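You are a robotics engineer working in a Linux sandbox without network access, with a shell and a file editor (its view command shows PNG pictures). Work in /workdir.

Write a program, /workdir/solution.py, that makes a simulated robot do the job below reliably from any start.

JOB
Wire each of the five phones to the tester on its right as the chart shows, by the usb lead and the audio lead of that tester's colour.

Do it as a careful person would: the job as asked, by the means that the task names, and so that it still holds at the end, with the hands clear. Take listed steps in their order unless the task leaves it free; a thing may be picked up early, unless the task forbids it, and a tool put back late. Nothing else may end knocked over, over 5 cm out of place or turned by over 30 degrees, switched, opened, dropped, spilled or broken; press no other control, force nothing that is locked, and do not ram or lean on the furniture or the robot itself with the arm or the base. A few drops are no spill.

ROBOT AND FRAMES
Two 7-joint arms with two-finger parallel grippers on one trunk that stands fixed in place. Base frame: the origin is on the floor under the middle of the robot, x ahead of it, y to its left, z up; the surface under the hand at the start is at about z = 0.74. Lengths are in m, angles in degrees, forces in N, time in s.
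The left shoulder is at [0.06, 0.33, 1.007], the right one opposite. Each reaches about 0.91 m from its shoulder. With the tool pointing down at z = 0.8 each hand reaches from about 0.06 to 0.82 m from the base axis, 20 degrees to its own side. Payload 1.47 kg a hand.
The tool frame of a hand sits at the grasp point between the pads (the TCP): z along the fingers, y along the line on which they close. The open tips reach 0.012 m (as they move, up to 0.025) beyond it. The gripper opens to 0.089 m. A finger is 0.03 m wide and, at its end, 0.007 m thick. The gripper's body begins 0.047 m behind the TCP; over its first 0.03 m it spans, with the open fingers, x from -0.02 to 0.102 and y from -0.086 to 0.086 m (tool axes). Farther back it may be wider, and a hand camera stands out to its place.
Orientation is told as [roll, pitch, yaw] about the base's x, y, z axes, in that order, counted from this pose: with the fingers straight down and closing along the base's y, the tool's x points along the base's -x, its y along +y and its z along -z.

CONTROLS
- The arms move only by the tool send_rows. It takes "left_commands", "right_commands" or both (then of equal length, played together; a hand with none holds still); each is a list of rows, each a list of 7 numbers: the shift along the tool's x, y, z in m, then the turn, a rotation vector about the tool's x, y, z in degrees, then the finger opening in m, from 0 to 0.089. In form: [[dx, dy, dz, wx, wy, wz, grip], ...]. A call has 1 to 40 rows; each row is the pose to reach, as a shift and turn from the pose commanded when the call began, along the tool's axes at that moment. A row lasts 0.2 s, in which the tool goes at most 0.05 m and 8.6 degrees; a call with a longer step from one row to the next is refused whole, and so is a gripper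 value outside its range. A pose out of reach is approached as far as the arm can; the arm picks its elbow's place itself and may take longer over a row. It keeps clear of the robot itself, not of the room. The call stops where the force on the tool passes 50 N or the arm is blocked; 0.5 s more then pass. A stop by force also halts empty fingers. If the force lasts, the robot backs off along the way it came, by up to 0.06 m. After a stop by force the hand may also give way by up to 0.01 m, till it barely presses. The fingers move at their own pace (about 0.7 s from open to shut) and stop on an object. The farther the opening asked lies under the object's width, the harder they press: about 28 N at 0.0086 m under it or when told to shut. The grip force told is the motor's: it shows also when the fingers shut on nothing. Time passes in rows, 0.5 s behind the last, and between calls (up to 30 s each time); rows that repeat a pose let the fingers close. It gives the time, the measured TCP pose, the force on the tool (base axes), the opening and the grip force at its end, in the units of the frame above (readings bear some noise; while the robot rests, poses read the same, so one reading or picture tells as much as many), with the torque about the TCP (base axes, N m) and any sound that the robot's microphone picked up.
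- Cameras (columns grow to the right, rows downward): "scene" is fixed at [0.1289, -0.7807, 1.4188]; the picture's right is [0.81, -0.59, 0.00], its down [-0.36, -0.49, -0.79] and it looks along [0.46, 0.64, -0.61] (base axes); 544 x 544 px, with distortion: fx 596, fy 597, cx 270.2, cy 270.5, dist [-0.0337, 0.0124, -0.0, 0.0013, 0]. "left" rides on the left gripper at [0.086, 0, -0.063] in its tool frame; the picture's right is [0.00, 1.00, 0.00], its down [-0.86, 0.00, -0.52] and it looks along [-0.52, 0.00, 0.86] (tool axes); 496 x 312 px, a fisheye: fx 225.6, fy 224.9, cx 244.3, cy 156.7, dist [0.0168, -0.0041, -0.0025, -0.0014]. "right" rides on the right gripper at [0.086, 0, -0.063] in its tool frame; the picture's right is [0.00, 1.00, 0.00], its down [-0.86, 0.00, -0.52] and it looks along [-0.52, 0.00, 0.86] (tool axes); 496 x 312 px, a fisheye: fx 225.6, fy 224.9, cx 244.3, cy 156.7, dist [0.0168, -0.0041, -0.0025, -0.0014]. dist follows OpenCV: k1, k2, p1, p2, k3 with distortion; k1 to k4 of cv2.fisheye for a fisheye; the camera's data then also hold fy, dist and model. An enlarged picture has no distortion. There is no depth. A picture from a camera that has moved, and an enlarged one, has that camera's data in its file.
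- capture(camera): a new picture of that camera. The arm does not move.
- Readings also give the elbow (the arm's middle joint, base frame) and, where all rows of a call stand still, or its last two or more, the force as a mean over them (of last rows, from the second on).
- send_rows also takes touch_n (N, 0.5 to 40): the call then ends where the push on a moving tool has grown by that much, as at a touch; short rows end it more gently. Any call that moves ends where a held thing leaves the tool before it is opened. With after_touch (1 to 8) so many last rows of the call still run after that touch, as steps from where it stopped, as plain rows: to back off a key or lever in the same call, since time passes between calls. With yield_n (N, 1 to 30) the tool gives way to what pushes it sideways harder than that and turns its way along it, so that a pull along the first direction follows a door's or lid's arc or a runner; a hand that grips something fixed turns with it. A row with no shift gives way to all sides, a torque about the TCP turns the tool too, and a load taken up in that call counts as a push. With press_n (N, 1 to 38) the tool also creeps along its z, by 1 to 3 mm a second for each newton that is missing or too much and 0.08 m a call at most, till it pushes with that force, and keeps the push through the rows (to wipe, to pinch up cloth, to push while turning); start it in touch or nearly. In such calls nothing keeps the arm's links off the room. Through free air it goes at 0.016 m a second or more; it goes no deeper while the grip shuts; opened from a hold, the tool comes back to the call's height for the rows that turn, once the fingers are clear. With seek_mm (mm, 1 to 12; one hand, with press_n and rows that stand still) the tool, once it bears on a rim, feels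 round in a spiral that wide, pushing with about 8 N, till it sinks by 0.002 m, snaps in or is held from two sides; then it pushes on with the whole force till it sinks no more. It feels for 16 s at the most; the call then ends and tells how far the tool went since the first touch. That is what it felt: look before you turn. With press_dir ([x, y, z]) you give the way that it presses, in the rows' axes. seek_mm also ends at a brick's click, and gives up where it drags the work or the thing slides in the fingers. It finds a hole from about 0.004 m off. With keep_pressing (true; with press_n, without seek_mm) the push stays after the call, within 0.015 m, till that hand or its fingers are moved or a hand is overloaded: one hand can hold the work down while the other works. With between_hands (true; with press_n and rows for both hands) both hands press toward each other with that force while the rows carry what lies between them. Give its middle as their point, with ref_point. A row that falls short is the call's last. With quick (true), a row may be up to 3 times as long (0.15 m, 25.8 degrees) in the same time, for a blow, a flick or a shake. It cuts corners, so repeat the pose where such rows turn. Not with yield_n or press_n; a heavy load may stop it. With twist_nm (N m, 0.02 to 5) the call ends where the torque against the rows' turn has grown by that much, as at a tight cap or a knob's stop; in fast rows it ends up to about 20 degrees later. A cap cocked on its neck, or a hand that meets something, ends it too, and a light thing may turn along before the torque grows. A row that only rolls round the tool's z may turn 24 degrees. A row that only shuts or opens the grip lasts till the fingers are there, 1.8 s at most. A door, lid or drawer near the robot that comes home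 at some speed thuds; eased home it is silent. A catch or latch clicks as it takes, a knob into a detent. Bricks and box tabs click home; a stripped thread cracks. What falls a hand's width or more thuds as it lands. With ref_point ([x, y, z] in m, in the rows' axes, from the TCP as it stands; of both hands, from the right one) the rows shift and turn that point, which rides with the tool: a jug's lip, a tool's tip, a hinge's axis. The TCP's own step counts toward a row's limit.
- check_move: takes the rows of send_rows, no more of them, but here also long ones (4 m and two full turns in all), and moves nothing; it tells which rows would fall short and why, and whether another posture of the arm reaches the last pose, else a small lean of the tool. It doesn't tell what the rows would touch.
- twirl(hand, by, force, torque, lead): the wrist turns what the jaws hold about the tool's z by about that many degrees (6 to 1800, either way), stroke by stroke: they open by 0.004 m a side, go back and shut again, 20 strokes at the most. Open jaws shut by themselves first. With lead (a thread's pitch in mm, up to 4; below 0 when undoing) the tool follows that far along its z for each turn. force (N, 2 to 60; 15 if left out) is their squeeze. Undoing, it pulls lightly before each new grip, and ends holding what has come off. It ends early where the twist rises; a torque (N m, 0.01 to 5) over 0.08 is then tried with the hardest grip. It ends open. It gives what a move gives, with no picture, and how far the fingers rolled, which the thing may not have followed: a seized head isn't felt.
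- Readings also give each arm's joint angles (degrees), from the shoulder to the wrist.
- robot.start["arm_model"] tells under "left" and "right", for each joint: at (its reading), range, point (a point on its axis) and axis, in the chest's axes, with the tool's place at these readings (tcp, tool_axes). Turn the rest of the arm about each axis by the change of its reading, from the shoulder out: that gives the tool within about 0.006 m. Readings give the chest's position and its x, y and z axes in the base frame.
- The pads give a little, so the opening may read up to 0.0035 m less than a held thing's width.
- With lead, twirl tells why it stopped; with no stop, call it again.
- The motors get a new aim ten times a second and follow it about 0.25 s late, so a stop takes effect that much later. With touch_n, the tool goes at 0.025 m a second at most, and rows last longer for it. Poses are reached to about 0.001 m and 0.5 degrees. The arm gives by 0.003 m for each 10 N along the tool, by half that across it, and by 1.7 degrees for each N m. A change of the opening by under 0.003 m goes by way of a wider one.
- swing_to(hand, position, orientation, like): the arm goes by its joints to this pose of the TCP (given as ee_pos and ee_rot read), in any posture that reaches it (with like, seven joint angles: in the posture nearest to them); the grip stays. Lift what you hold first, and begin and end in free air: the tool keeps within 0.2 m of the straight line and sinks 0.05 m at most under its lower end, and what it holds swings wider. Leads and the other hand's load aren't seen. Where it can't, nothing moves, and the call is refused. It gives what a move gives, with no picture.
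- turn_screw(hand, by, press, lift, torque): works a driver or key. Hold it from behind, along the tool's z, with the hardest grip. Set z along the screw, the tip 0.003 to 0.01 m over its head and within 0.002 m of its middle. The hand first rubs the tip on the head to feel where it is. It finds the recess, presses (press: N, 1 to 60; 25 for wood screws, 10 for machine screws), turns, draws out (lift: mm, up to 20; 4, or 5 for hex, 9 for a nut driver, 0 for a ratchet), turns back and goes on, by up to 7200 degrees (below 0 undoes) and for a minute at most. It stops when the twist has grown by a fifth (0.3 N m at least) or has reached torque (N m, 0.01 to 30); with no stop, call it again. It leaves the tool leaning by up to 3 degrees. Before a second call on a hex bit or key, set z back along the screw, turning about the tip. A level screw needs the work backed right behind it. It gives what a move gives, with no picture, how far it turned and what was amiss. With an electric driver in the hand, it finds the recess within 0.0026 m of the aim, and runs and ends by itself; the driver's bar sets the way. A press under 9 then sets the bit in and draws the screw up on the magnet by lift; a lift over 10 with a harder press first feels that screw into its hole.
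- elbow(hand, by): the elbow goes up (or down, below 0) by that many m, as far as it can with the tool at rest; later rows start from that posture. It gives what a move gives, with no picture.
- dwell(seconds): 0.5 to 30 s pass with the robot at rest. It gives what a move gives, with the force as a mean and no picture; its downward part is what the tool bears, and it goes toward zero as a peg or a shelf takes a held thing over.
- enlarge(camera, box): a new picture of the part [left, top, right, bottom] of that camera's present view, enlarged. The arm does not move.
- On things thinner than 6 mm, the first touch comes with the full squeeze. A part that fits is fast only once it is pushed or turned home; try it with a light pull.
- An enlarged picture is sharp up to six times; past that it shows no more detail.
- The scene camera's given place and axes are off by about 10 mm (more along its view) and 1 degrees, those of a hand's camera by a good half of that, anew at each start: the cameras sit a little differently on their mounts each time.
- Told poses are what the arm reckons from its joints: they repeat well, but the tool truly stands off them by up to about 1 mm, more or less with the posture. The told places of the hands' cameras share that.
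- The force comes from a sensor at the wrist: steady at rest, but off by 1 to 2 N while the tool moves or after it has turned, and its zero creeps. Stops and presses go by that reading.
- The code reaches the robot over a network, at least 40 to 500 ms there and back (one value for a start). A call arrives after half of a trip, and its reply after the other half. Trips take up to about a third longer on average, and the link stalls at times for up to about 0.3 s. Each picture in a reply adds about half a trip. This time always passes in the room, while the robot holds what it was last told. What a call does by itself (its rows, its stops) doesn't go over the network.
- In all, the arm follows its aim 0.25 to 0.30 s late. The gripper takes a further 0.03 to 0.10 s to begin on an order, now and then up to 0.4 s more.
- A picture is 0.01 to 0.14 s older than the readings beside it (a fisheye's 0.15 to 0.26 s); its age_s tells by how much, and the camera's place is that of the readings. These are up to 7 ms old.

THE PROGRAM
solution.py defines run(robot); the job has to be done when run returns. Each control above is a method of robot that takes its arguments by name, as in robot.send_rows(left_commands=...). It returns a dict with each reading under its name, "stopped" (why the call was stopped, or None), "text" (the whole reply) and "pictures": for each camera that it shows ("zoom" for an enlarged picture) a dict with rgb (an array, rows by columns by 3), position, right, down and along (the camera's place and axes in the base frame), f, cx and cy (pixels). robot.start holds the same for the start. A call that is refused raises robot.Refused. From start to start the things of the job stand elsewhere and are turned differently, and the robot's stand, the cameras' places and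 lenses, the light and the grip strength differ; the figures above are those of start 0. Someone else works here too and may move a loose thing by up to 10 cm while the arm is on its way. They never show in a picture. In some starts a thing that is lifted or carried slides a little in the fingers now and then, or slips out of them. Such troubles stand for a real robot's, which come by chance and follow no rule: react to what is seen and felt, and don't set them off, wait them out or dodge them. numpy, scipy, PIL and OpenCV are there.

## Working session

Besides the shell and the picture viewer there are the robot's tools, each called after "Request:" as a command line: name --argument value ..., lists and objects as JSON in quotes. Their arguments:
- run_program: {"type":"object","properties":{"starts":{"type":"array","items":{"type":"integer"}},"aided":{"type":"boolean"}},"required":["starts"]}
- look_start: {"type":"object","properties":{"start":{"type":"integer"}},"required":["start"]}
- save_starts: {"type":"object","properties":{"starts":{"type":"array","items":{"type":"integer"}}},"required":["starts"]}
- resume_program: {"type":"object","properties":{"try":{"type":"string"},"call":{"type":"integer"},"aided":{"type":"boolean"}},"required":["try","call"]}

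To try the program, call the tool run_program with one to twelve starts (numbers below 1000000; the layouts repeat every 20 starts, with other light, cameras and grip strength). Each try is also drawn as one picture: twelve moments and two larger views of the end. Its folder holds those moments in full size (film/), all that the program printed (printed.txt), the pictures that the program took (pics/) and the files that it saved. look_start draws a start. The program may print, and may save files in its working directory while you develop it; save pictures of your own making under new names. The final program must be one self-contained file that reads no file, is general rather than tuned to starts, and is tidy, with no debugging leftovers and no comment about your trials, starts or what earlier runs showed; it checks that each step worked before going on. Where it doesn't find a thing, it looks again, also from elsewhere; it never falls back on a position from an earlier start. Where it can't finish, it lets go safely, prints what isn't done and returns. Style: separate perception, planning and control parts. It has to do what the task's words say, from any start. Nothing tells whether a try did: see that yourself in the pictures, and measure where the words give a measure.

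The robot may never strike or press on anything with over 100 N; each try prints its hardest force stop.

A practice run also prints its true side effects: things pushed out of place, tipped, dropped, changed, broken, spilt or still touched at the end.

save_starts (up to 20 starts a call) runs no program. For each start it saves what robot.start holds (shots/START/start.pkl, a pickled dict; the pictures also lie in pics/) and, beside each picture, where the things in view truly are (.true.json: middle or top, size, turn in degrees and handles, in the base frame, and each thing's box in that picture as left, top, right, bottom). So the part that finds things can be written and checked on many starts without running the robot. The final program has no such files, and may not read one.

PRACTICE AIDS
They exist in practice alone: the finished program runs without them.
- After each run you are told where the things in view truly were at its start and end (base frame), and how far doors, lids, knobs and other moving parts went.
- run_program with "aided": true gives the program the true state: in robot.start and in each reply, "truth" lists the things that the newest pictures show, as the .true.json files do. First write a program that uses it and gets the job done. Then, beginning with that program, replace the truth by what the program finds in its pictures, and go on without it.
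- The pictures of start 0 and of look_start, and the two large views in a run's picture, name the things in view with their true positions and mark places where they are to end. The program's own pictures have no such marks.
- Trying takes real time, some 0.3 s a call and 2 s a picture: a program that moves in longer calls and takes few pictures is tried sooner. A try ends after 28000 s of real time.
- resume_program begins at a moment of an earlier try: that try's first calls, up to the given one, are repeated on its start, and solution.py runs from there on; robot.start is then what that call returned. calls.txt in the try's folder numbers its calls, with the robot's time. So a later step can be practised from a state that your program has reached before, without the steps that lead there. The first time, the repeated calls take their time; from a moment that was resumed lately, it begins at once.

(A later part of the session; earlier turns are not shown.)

```bash
cd /workdir && ls && ls src dev runs && cat src/00_head.py src/10_view.py
```

```text
dev
pics
runs
shots
solution.py
src
start0
tmp
dev:
e2.py
e3.py
e4.py
e5.py
e6.py
e7.py
geo.py
ld.py
mont.py
xlib.py

runs:
002_start0
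003_start0
004_start0
005_start0
006_start0
007_start0
008_start0
009_start11
009_start19
009_start2
009_start7

src:
00_head.py
10_view.py
20_rack.py
40_plan.py
50_control.py
"""Wires five phones to their testers with the usb and audio leads of each tester's colour.

Each lead is lifted by its bend, which frees it from the others, and laid down in front of its
station; then its plugs are picked up one by one and pushed home. The file has four parts:
the model of the things, perception, planning and control; run() at the end ties them together.
Lengths are in m and angles in radians, unless a name says otherwise.
"""
from dataclasses import dataclass, field
from itertools import combinations

import cv2
import numpy as np
from scipy import ndimage
from scipy.optimize import least_squares
from scipy.spatial.transform import Rotation

# ======================================================================================
# Model: the robot and the things of the job
# ======================================================================================

MM = 0.001
DEG = np.pi / 180
UP = np.array([0.0, 0.0, 1.0])

SIDES = {"left": 1, "right": -1}
SHOULDER = np.array([0.06, 0.33, 1.007])
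TOOL_DOWN = np.diag([-1.0, 1.0, -1.0])
FINGER_REACH = 0.026        # from the TCP to the tips of nearly shut fingers
FINGER_HALF_WIDTH = 0.015
FINGER_THICKNESS = 0.007
WIDE_OPEN = 0.089
NOMINAL_TABLE_Z = 0.74

HUES = {"red": 0, "yellow": 46, "green": 130, "blue": 217, "purple": 274}
COLOURS = list(HUES)

CABLE_LENGTH = 0.30
CABLE_RADIUS = 0.0015
RELIEF_LENGTH = 0.009
BODY_HEIGHT = 0.0076


@dataclass(frozen=True)
class PlugShape:
    width: float
    length: float
    pin_length: float
    pin_width: float


PLUGS = {
    "small": PlugShape(0.0122, 0.022, 0.007, 0.0083),
    "wide": PlugShape(0.0158, 0.024, 0.009, 0.012),
    "audio": PlugShape(0.0097, 0.022, 0.014, 0.0035),
}


@dataclass(frozen=True)
class SocketShape:
    plug: str
    offset: float           # to the left of its station's middle
    half_width: float
    half_height: float


SOCKETS = {
    "phone audio": SocketShape("audio", 0.0584, 0.0023, 0.0023),
    "phone usb": SocketShape("small", 0.0323, 0.00475, 0.00185),
    "tester usb": SocketShape("wide", -0.0265, 0.00655, 0.00285),
    "tester audio": SocketShape("audio", -0.0584, 0.0023, 0.0023),
}
LEADS = {"audio": ("phone audio", "tester audio"), "usb": ("phone usb", "tester usb")}
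SOCKET_HEIGHT = 0.0358
SOCKET_RIM = 0.0007
STATION_PITCH = 0.158
TESTER_OFFSET, TESTER_WIDTH, TESTER_LENGTH, TESTER_TOP = -0.0425, 0.064, 0.100, 0.049


def heading(angle):
    return np.array([np.cos(angle), np.sin(angle), 0.0])


def wrap(angle):
    return (angle + np.pi) % (2 * np.pi) - np.pi


def turn(roll=0.0, pitch=0.0, yaw=0.0):
    return Rotation.from_euler("xyz", [roll, pitch, yaw]).as_matrix()


@dataclass
class Rack:
    """The row of stations. Its frame lies on the table under the middle of the sockets' face:
    the first axis points into the sockets, the second to the left."""
    origin: np.ndarray
    yaw: float
    colours: list           # from left to right

    def to_base(self, points):
        return self.origin + np.asarray(points, float) @ turn(yaw=self.yaw).T

    def from_base(self, points):
        return (np.asarray(points, float) - self.origin) @ turn(yaw=self.yaw)

    def station(self, colour):
        return ((len(self.colours) - 1) / 2 - self.colours.index(colour)) * STATION_PITCH

    def socket(self, colour, name):
        return self.to_base([0.0, self.station(colour) + SOCKETS[name].offset, SOCKET_HEIGHT])


# ======================================================================================
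# Perception: pictures
# ======================================================================================

class View:
    """A picture with its camera's pose, corrected by the error of the camera's mount."""

    def __init__(self, picture, mount_error=np.zeros(6)):
        self.picture = picture
        self.rgb = picture["rgb"]
        told = np.stack([picture["right"], picture["down"], picture["along"]], axis=1)
        self.position = picture["position"] + told @ mount_error[:3]
        self.axes = told @ Rotation.from_rotvec(mount_error[3:]).as_matrix()

    def project(self, points):
        picture = self.picture
        x, y, z = np.moveaxis((np.asarray(points) - self.position) @ self.axes, -1, 0)
        if picture.get("model") == "fisheye":
            radius = np.hypot(x, y) + 1e-12
            angle = np.arctan2(radius, z)
            scale = angle * np.polyval([*picture["dist"][::-1], 1.0], angle ** 2) / radius
        else:
            scale = 1 / np.maximum(z, 1e-6)
        return np.stack([picture["f"] * x * scale + picture["cx"],
                         picture.get("fy", picture["f"]) * y * scale + picture["cy"]], axis=-1)

    def shows(self, points, margin=1):
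        pixels = self.project(points)
        size = np.array(self.rgb.shape[1::-1])
        return np.all((pixels >= margin) & (pixels <= size - 1 - margin), axis=-1)

    def sample(self, points, image=None):
        """The picture's values at a two-dimensional array of points in the base frame."""
        pixels = self.project(points).astype(np.float32)
        image = self.rgb if image is None else image
        return cv2.remap(image, pixels[..., 0], pixels[..., 1], cv2.INTER_LINEAR)


def colour_strengths(rgb):
    """For each of the five colours, how clearly each pixel has it: 0 for grey, about 1 at full."""
    image = rgb.astype(np.float32)
    top, low = image.max(axis=-1), image.min(axis=-1)
    grey = (top - low < 0.25 * top) & (top > 70) & (top < 250)
    if grey.sum() > 200:
        cast = np.median(image[grey], axis=0)
        image = image * (cast.mean() / cast)
    hsv = cv2.cvtColor(image, cv2.COLOR_RGB2HSV)
    saturation = hsv[..., 1] * hsv[..., 2] / (hsv[..., 2] + 12)
    strengths = []
    for hue in HUES.values():
        off = np.abs((hsv[..., 0] - hue + 180) % 360 - 180)
        strengths.append(np.clip((30 - off) / 10, 0, 1) * np.clip(saturation / 0.55, 0, 1))
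    return np.stack(strengths).astype(np.float32)


def grid_points(first, second, height):
    along, across = np.meshgrid(first, second, indexing="ij")
    return np.stack([along, across, np.full_like(along, height)], axis=-1)


def disc(radius):
    return cv2.getStructuringElement(cv2.MORPH_ELLIPSE, (2 * radius + 1, 2 * radius + 1))
```

```bash
cd /workdir && cat src/20_rack.py src/40_plan.py src/50_control.py dev/e7.py dev/ld.py dev/mont.py
```

```text
# ======================================================================================
# Perception: the rack and its sockets
# ======================================================================================

def find_testers(view):
    """Lists (colour, middle of the front edge) of what looks like a tester from above."""
    cell = 2 * MM
    xs, ys = np.arange(0.35, 1.05, cell), np.arange(-0.7, 0.7, cell)
    points = grid_points(xs, ys, NOMINAL_TABLE_Z + TESTER_TOP)
    found = []
    for colour, strength in zip(COLOURS, colour_strengths(view.rgb)):
        mask = (view.sample(points, strength) > 0.6).astype(np.uint8)
        mask = ndimage.binary_fill_holes(cv2.morphologyEx(mask, cv2.MORPH_CLOSE, disc(2)))
        labels, count = ndimage.label(cv2.morphologyEx(mask.astype(np.uint8), cv2.MORPH_OPEN, disc(9)))
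        for label in range(1, count + 1):
            rows, columns = np.nonzero(labels == label)
            far = rows > rows.max() - 0.03 / cell
            width = np.ptp(columns[far]) * cell
            if abs(width - TESTER_WIDTH) < 0.02 and 0.1 < np.ptp(rows) * cell < 0.2 and rows.max() < len(xs) - 5:
                found.append((colour, np.array([xs[rows.max()] - TESTER_LENGTH, ys[columns[far]].mean()])))
    return found


def find_rack(views):
    """The rack as far as the testers show it, or None if they are not all seen in a row."""
    testers = [tester for view in views for tester in find_testers(view)]
    best, best_votes = None, 0
    for _, anchor in testers:
        slots = {}
        for colour, place in testers:
            shift = place - anchor
            slot = round(shift[1] / STATION_PITCH)
            if abs(shift[1] - slot * STATION_PITCH) < 0.025 and abs(shift[0]) < 0.02 + 0.1 * abs(shift[1]):
                slots.setdefault((-slot, colour), []).append(place)
        order = sorted(slots)
        whole = (sorted(colour for _, colour in order) == sorted(COLOURS)
                 and np.all(np.diff([slot for slot, _ in order]) == 1))
        votes = sum(map(len, slots.values()))
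        if whole and votes > best_votes:
            places = np.array([max(slots[key], key=lambda place: place[0]) for key in order])
            yaw = -np.median([np.arctan2(*(one - other)) for one, other in combinations(places, 2)])
            middle = np.append(places.mean(axis=0), NOMINAL_TABLE_Z)
            best = Rack(middle - TESTER_OFFSET * heading(yaw + np.pi / 2), yaw, [colour for _, colour in order])
            best_votes = votes
    return best


def socket_outline(shape, grown):
    """Points (left, up) round a socket's mouth, that far outside of it."""
    if shape.plug == "audio":
        angles = np.linspace(0, 2 * np.pi, 24, endpoint=False)
        return (shape.half_width + grown) * np.stack([np.cos(angles), np.sin(angles)], axis=1)
    steps = np.linspace(-0.85, 0.85, 6)
    flat = [(step * shape.half_width, side * (shape.half_height + grown)) for side in (-1, 1) for step in steps]
    upright = [(side * (shape.half_width + grown), step * shape.half_height) for side in (-1, 1) for step in steps]
    return np.array(flat + upright)


def find_socket(view, rack, guess, shape, reach):
    """Looks for a dark mouth in a light rim within reach of a guess, in the plane of the face.
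    Gives its middle and its contrast, or None."""
    cell = 0.15 * MM if reach < 0.008 else 0.25 * MM
    span, pad = round(reach / cell), round(0.008 / cell)
    steps = np.arange(-span - pad, span + pad + 1) * cell
    left = heading(rack.yaw + np.pi / 2)
    points = guess + steps[:, None, None] * left + steps[None, :, None] * UP
    if not view.shows(guess, margin=10):
        return None
    face = np.log(cv2.GaussianBlur(view.sample(points, view.rgb.astype(np.float32).mean(axis=2)), (0, 0), 1) + 12)

    def shifted(offsets):
        corners = np.round(offsets / cell).astype(int) + pad
        return np.stack([face[i:i + 2 * span + 1, j:j + 2 * span + 1] for i, j in corners])

    rises = shifted(socket_outline(shape, SOCKET_RIM / 2)) - shifted(socket_outline(shape, -0.6 * SOCKET_RIM))
    rises = np.tanh(rises / 0.5)
    score = cv2.GaussianBlur(rises.mean(axis=0) - 0.5 * rises.std(axis=0), (0, 0), 1)
    peak = np.unravel_index(np.argmax(score), score.shape)
    if score[peak] < 0.2:
        return None
    weights = np.clip(score - 0.8 * score[peak], 0, None)
    labels, _ = ndimage.label(weights > 0)
    across, up = (np.array(ndimage.center_of_mass(weights * (labels == labels[peak]))) - span) * cell
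    return guess + across * left + up * UP, score[peak]


@dataclass
class Sighting:
    """A socket as seen in a picture of one hand's camera."""
    side: str
    picture: dict
    colour: str
    name: str
    pixel: np.ndarray


def adjust(rack, sightings, table_z):
    """Fits the rack's pose and both cameras' mount errors to the sockets seen.
    The hands may disagree a little about where the rack is, so each gets its own."""
    def unpack(values):
        racks, mounts = {}, {}
        for index, side in enumerate(SIDES):
            own = values[3 + 9 * index:12 + 9 * index]
            origin = np.append(rack.origin[:2] + values[:2], table_z[side]) + own[6:]
            racks[side], mounts[side] = Rack(origin, rack.yaw + values[2], rack.colours), own[:6]
        return racks, mounts

    def misfits(values):
        racks, mounts = unpack(values)
        seen = [(View(s.picture, mounts[s.side]).project(racks[s.side].socket(s.colour, s.name)) - s.pixel)
                / (0.002 * s.picture["f"]) for s in sightings]
        return np.concatenate([*seen, values / spread])

    spread = np.array([0.03, 0.03, 0.05] + 2 * ([6 * MM] * 3 + [0.7 * DEG] * 3 + [0.7 * MM, 0.7 * MM, 0.3 * MM]))
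    fit = least_squares(misfits, np.zeros(len(spread)), x_scale=spread, loss="soft_l1", f_scale=1.5)
    return unpack(fit.x)


# ======================================================================================
# Planning: what the arms can reach
# ======================================================================================

def pose_at(point, yaw=0.0, pitch=0.0, roll=0.0):
    return np.array([*point, roll, pitch, yaw], float)


def own_yaw(side, yaw):
    """That yaw, counted within the range through which this hand's wrist can turn."""
    middle = SIDES[side] * 100 * DEG
    return middle + wrap(yaw - middle)


# ======================================================================================
# Control: hands
# ======================================================================================

ROW_TIME, ROWS_PER_CALL = 0.2, 40
MAX_STEP, MAX_TURN = 0.045, 8 * DEG


class Setback(Exception):
    """A step did not work. The hand lets go, and the table is looked at afresh."""


def tool_frame(pose):
    """The TCP and the tool's axes for a pose (x, y, z, roll, pitch, yaw) of the finger tips."""
    axes = turn(*pose[3:]) @ TOOL_DOWN
    return pose[:3] - FINGER_REACH * axes[:, 2], axes


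def eased(waypoints, speed):
    """Poses, one for each row, along straight legs with a soft start and a soft end."""
    waypoints = np.array(waypoints)
    legs = np.diff(waypoints, axis=0)
    turns = np.linalg.norm(legs[:, 3:], axis=1)
    lengths = np.linalg.norm(legs[:, :3], axis=1) + FINGER_REACH * turns
    costs = np.maximum(lengths / min(speed * ROW_TIME, MAX_STEP), turns / MAX_TURN) + 1e-6
    marks = np.append(0, np.cumsum(costs))
    ramp = np.minimum(np.arange(1, np.ceil(marks[-1]) + 3) / 3, 1)
    progress = np.cumsum(np.minimum(ramp, ramp[::-1])) if marks[-1] > 1 else np.ones(1)
    return np.stack([np.interp(progress / progress[-1] * marks[-1], marks, column) for column in waypoints.T], axis=1)


class Hand:
    """One arm with its gripper and camera. Poses are those of the middle of the finger tips."""

    def __init__(self, body, side):
        self.body, self.side = body, side
        self.pose = self.measured_pose()
        self.opening = min(self.width, WIDE_OPEN)
        self.mount_error = np.zeros(6)
        self.lens = body.readings["pictures"][side]
        tcp, axes = tool_frame(self.pose)
        self.mount = {key: self.lens[key] @ axes for key in ("right", "down", "along")}
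        self.camera_place = (self.lens["position"] - tcp) @ axes

    @property
    def width(self):
        return self.body.readings[f"{self.side}_grip_width"]

    @property
    def force(self):
        return np.array(self.body.readings[f"{self.side}_contact_force"])

    def measured_pose(self):
        angles = np.radians(self.body.readings[f"{self.side}_ee_rot"])
        angles[2] = own_yaw(self.side, angles[2])
        tcp = np.array(self.body.readings[f"{self.side}_ee_pos"])
        return np.append(tcp + FINGER_REACH * (turn(*angles) @ -UP), angles)

    def rows(self, poses):
        origin, axes = tool_frame(self.pose)
        rows = []
        for tcp, new_axes in map(tool_frame, poses):
            twist = Rotation.from_matrix(axes.T @ new_axes).as_rotvec(degrees=True)
            rows.append([*((tcp - origin) @ axes).tolist(), *twist.tolist(), float(self.opening)])
        return rows

    def can_follow(self, *waypoints):
        path = eased([self.pose, *waypoints], speed=1.0)
        path = path[::-1][::int(np.ceil(len(path) / ROWS_PER_CALL))][::-1]
        return self.body.robot.check_move(**{f"{self.side}_commands": self.rows(path)})

    def go(self, *waypoints, speed=0.2, opening=None, **options):
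        """Moves through the waypoints; tells whether it got there without a stop."""
        if opening is not None:
            self.opening = opening
        return self.body.play({self: eased([self.pose, *waypoints], speed)}, **options)

    def grip(self, opening):
        self.opening = opening
        self.body.play({self: np.array([self.pose, self.pose])})
        return self.width

    def view_of(self, picture):
        return View(picture, self.mount_error)

    def look(self):
        return self.view_of(self.body.robot.capture(camera=self.side)["pictures"][self.side])

    def look_at(self, points):
        """An enlarged view that holds these points, as far as the camera sees them."""
        tcp, axes = tool_frame(self.measured_pose())
        camera = dict(self.lens, position=tcp + axes @ self.camera_place,
                      **{key: axes @ vector for key, vector in self.mount.items()})
        pixels = self.view_of(camera).project(np.reshape(points, (-1, 3)))
        size = np.array(self.lens["rgb"].shape[1::-1])
        low = np.clip(pixels.min(axis=0), 0, size - 30)
        high = np.clip(pixels.max(axis=0), low + 30, size)
        box = [int(value) for value in (*low, *high)]
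        return self.view_of(self.body.robot.enlarge(camera=self.side, box=box)["pictures"]["zoom"])


class Body:
    """The link to the robot, with its newest readings."""

    def __init__(self, robot):
        self.robot, self.readings = robot, robot.start
        self.hands = {side: Hand(self, side) for side in SIDES}

    def play(self, paths, **options):
        """Plays paths of poses for one hand or both; tells whether they ran without a stop."""
        length = max(map(len, paths.values()))
        chunk = int(np.ceil(length / np.ceil(length / ROWS_PER_CALL)))
        if any(np.ptp(path[:, 5]) > 160 * DEG for path in paths.values()):
            chunk = min(chunk, 20)
        for first in range(0, length, chunk):
            indices = np.arange(first, min(first + chunk, length))
            parts = {hand: path[np.minimum(indices, len(path) - 1)] for hand, path in paths.items()}
            commands = {f"{hand.side}_commands": hand.rows(part) for hand, part in parts.items()}
            self.readings = self.robot.send_rows(**commands, **options)
            for hand, part in parts.items():
                hand.pose = hand.measured_pose() if self.readings["stopped"] else part[-1]
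            if self.readings["stopped"]:
                return False
        return True

    def go(self, goals, speed=0.22):
        return self.play({hand: eased([hand.pose, *waypoints], speed) for hand, waypoints in goals.items()})


def run(robot):
    import pickle
    body=Body(robot); H=body.hands; data={}
    for h in H.values(): h.opening=WIDE_OPEN
    body.go({h:[pose_at([0.40,0.25*SIDES[s],1.03],pitch=-15*DEG)] for s,h in H.items()})
    V=[h.look() for h in H.values()]; data['first']=[v.picture for v in V]
    rack=find_rack(V); print(rack)
    body.go({h:[pose_at(rack.to_base([-0.14,0.25*SIDES[s],0.282]),rack.yaw,15*DEG)] for s,h in H.items()})
    data['survey']=[]
    for s,h in H.items():
        for a,b in((0,0.25),(0.25,0.5)):
            m=(a+b)/2*SIDES[s]
            data['survey'].append((s,h.look_at(rack.to_base([[-0.37,m,0],[0,m,0]])).picture))
    data['cal']=[]
    plan=[(1,0,-10,0),(1,-25,-5,0),(1,40,-5,0),(1,0,-10,18),(1,0,-10,-18),(1,0,-32,0),(2,0,-10,0),(1,0,0,0)]
    for k,(st,yaw,pitch,roll) in enumerate(plan):
        goals={}
        for s,h in H.items():
            sg=SIDES[s]; c=rack.to_base([0,sg*st*STATION_PITCH,SOCKET_HEIGHT]); a=rack.yaw+sg*yaw*DEG
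            goals[h]=[pose_at(c-0.07*heading(a)+0.035*UP,a,pitch*DEG,sg*roll*DEG)]
        ok=body.go(goals)
        for s,h in H.items():
            sg=SIDES[s]; err=h.measured_pose()-h.pose
            print(k,s,ok,np.round(err[:3]*1000,1),np.round(err[3:]/DEG,1),body.readings[s+'_joint angles'])
            data['cal'].append((s,2-sg*st,h.look_at(rack.to_base([[0,sg*st*STATION_PITCH+d,SOCKET_HEIGHT] for d in(-0.075,0.075)])).picture))
    data['touch']={}
    body.go({h:[pose_at(rack.to_base([-0.03,0.2*SIDES[s],0.02]),rack.yaw)] for s,h in H.items()})
    for s,h in H.items():
        h.grip(0.012); h.go(h.pose-[0,0,0.035,0,0,0],speed=0.012,touch_n=2); data['touch'][s]=h.measured_pose(); print(s,h.pose)
    print(H['left'].can_follow(H['left'].pose+[0,0,0.1,0,0,0],H['left'].pose+[0,0,0.1,0,0,-2]))
    body.go({h:[h.pose+[0,0,0.1,0,0,0]] for s,h in H.items()})
    pickle.dump(data,open('data.pkl','wb'))
    print('.'*5)
import glob,json,cv2,numpy as np,sys,types
def src(parts=None):
    fs=sorted(glob.glob('/workdir/src/*.py'))
    return ''.join(open(f).read() for f in fs)
m=types.ModuleType('sol'); sys.modules['sol']=m; open('/workdir/tmp/sol_cur.py','w').write(src()); exec(compile(src(),'/workdir/tmp/sol_cur.py','exec'),m.__dict__)
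globals().update({k:v for k,v in m.__dict__.items() if not k.startswith('__')})
def load(f):
    d=json.load(open(f[:-4]+'.json')); d={k:(np.array(v) if isinstance(v,list) else v) for k,v in d.items()}
    d['rgb']=cv2.imread(f)[:,:,::-1].copy(); return d
np.set_printoptions(suppress=True,precision=4,linewidth=200)
import cv2,numpy as np,glob,sys
# mont.py glob [cols size start count]
fs=sorted(glob.glob(sys.argv[1])); cols=int(sys.argv[2]) if len(sys.argv)>2 else 4; sz=int(sys.argv[3]) if len(sys.argv)>3 else 380
a=int(sys.argv[4]) if len(sys.argv)>4 else 0; n=int(sys.argv[5]) if len(sys.argv)>5 else 12
fs=fs[a:a+n]; ims=[]
for f in fs:
    im=cv2.imread(f)
    if ('zoom' in f or 'left' in f or 'right' in f) and im.shape[1]==496: im=im[::-1,::-1]
    s=sz/max(im.shape[:2]); im=cv2.resize(im,None,fx=s,fy=s,interpolation=cv2.INTER_AREA)
    ims.append(im)
H=max(i.shape[0] for i in ims); out=[]
for f,im in zip(fs,ims):
    o=np.zeros((H,sz,3),np.uint8); o[:im.shape[0],:im.shape[1]]=im[:H,:sz]; cv2.putText(o,f.split('/')[-1][:-4],(3,14),0,0.45,(0,255,255),1); out.append(o)
while len(out)%cols: out.append(out[0]*0)
cv2.imwrite('tmp/a.png',np.vstack([np.hstack(out[i:i+cols]) for i in range(0,len(out),cols)]))
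```

View /workdir/start0/pics/000_scene.png

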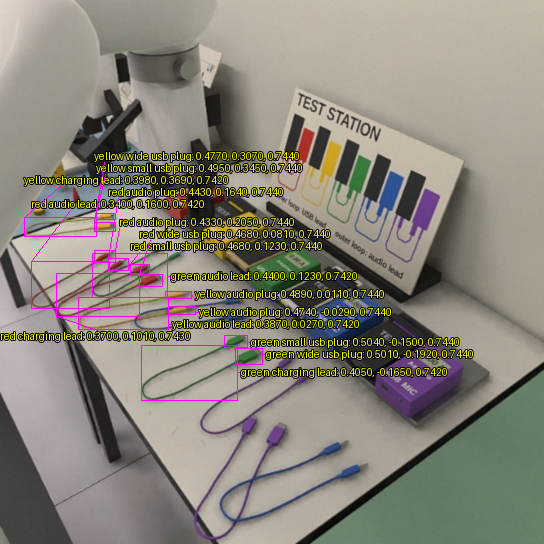

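```bash
cd /workdir && ls runs/009_start2/pics | head -50 && cat runs/009_start2/printed.txt && python3 dev/mont.py 'runs/009_start2/pics/*.png' 3 520 0 9
```

```text
000_left.json
000_left.png
000_right.json
000_right.png
000_scene.json
000_scene.png
002_left.json
002_left.png
003_right.json
003_right.png
005_zoom.json
005_zoom.png
006_zoom.json
006_zoom.png
007_zoom.json
007_zoom.png
008_zoom.json
008_zoom.png
011_zoom.json
011_zoom.png
012_zoom.json
012_zoom.png
014_zoom.json
014_zoom.png
015_zoom.json
015_zoom.png
018_zoom.json
018_zoom.png
019_zoom.json
019_zoom.png
021_zoom.json
021_zoom.png
022_zoom.json
022_zoom.png
024_zoom.json
024_zoom.png
025_zoom.json
025_zoom.png
028_zoom.json
028_zoom.png
029_zoom.json
029_zoom.png
031_zoom.json
031_zoom.png
032_zoom.json
032_zoom.png
034_zoom.json
034_zoom.png
035_zoom.json
035_zoom.png
Rack(origin=array([ 0.71955849, -0.03844894,  0.74      ]), yaw=np.float64(-0.027262026919149276), colours=['red', 'yellow', 'green', 'blue', 'purple'])
0 left True [-0.5 -0.4 -0.1] [-0.2  0.1 -0. ] [34.7, 32.7, -16.7, 98.6, 8.9, 40.6, -166.6]
0 right True [-0.7  0.3 -0. ] [ 0.2  0.  -0. ] [144.3, -44.8, -120.0, 103.3, -53.5, 52.6, -131.6]
1 left True [-0.4 -0.8 -0.2] [ 0.  -0.1  0.2] [-10.1, 39.1, 33.2, 92.0, -25.0, 51.2, -175.1]
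1 right True [-0.5 -0.1 -0.3] [ 0.2 -0.1 -0. ] [140.2, -51.2, -115.5, 97.3, -52.0, 60.7, -163.2]
2 left True [ 0.  -0.7 -0.1] [-0.1 -0.1 -0. ] [11.5, 44.4, 18.4, 77.0, -20.2, 59.2, -106.7]
2 right True [-0.3  0.6 -0.6] [ 0.   0.3 -0. ] [161.3, -49.5, -128.1, 85.8, -46.5, 64.6, -95.0]
3 left True [-0.2 -0.9  0.2] [-0.2 -0.2  0.1] [12.9, 39.3, 18.1, 86.7, -37.4, 60.1, -132.4]
3 right True [-0.4  0.8  0.1] [-0.1  0.2 -0. ] [162.0, -44.0, -129.4, 94.3, -59.0, 68.5, -123.5]
4 left True [ 0.2 -1.5  0.2] [ 0.2 -0.1 -0. ] [-19.1, 36.7, 39.0, 104.2, -11.5, 32.9, -162.9]
4 right True [ 0.2 -0.1  0.1] [ 0.2  0.  -0.2] [130.8, -52.1, -113.3, 108.0, -46.3, 41.7, -144.4]
5 left True [0.1 0.3 0.4] [ 0.  -0.3 -0. ] [18.8, 25.5, -1.4, 116.9, -51.4, 10.2, -115.0]
5 right True [-0.8 -0.3 -0.3] [ 0.3  0.  -0.3] [147.2, -30.9, -132.7, 119.8, -83.1, 24.9, -99.9]
6 left True [-0.2 -0.7 -0.2] [-0.1 -0.2 -0.1] [-15.7, 28.2, 22.8, 107.1, -17.8, 37.5, -164.7]
6 right True [-0.9 -0.2 -0.2] [ 0.2  0.1 -0.1] [125.9, -40.2, -120.8, 109.2, -47.9, 46.9, -149.9]
7 left True [ 0.8 -0.  -0.1] [-0.1 -0.1  0.1] [1.4, 41.1, 24.2, 83.8, -18.3, 58.9, -151.7]
7 right True [-0.2 -0.2 -0.1] [-0.2  0.1 -0.2] [151.4, -48.8, -123.5, 90.7, -44.0, 65.2, -139.7]
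left [ 0.68833112  0.16196238  0.76690147  0.00174533  0.01047198 -0.06283185]
right [ 0.68385195 -0.23758937  0.7377002  -0.00349066  0.00174533 -0.0296706 ]
{'stopped': None, 'text': 'left hand would fall short: row 9, 10, 11, 12, 13, 14, 15, 16, 17, 18, 19 (row 9: joint 7 at its end (1 is at the shoulder); short by 0.001 m and 8.0 degrees; another posture of the arm reaches the last pose)', 'left hand would fall short': 'row 9, 10, 11, 12, 13, 14, 15, 16, 17, 18, 19 (row 9: joint 7 at its end (1 is at the shoulder); short by 0.001 m and 8.0 degrees; another posture of the arm reaches the last pose)', 'pictures': {}}
.....
```

View /workdir/tmp/a.png

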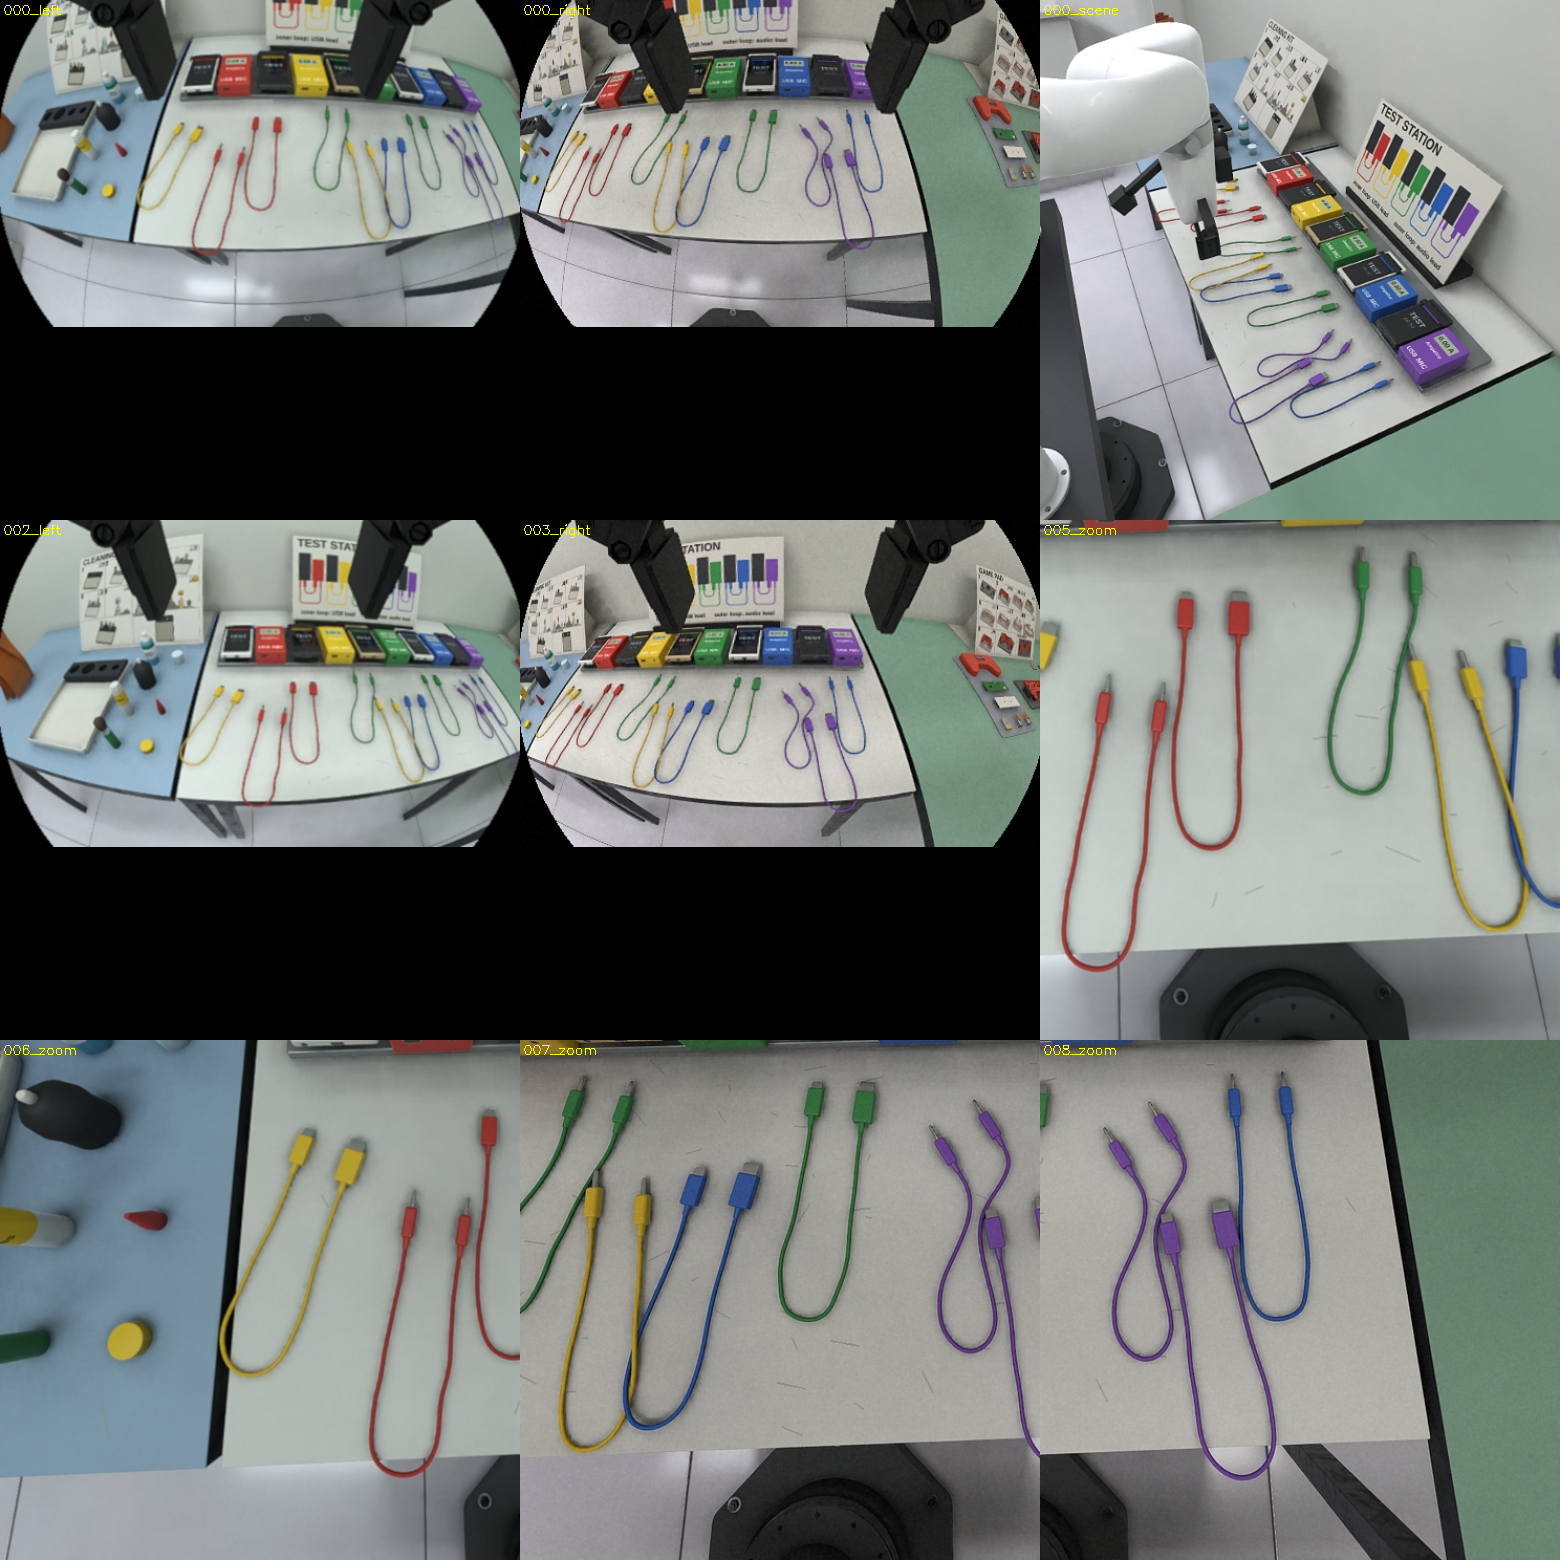

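```bash
cd /workdir && python3 dev/mont.py 'runs/009_start2/pics/*.png' 4 400 9 16
```

```text
(no output)
```

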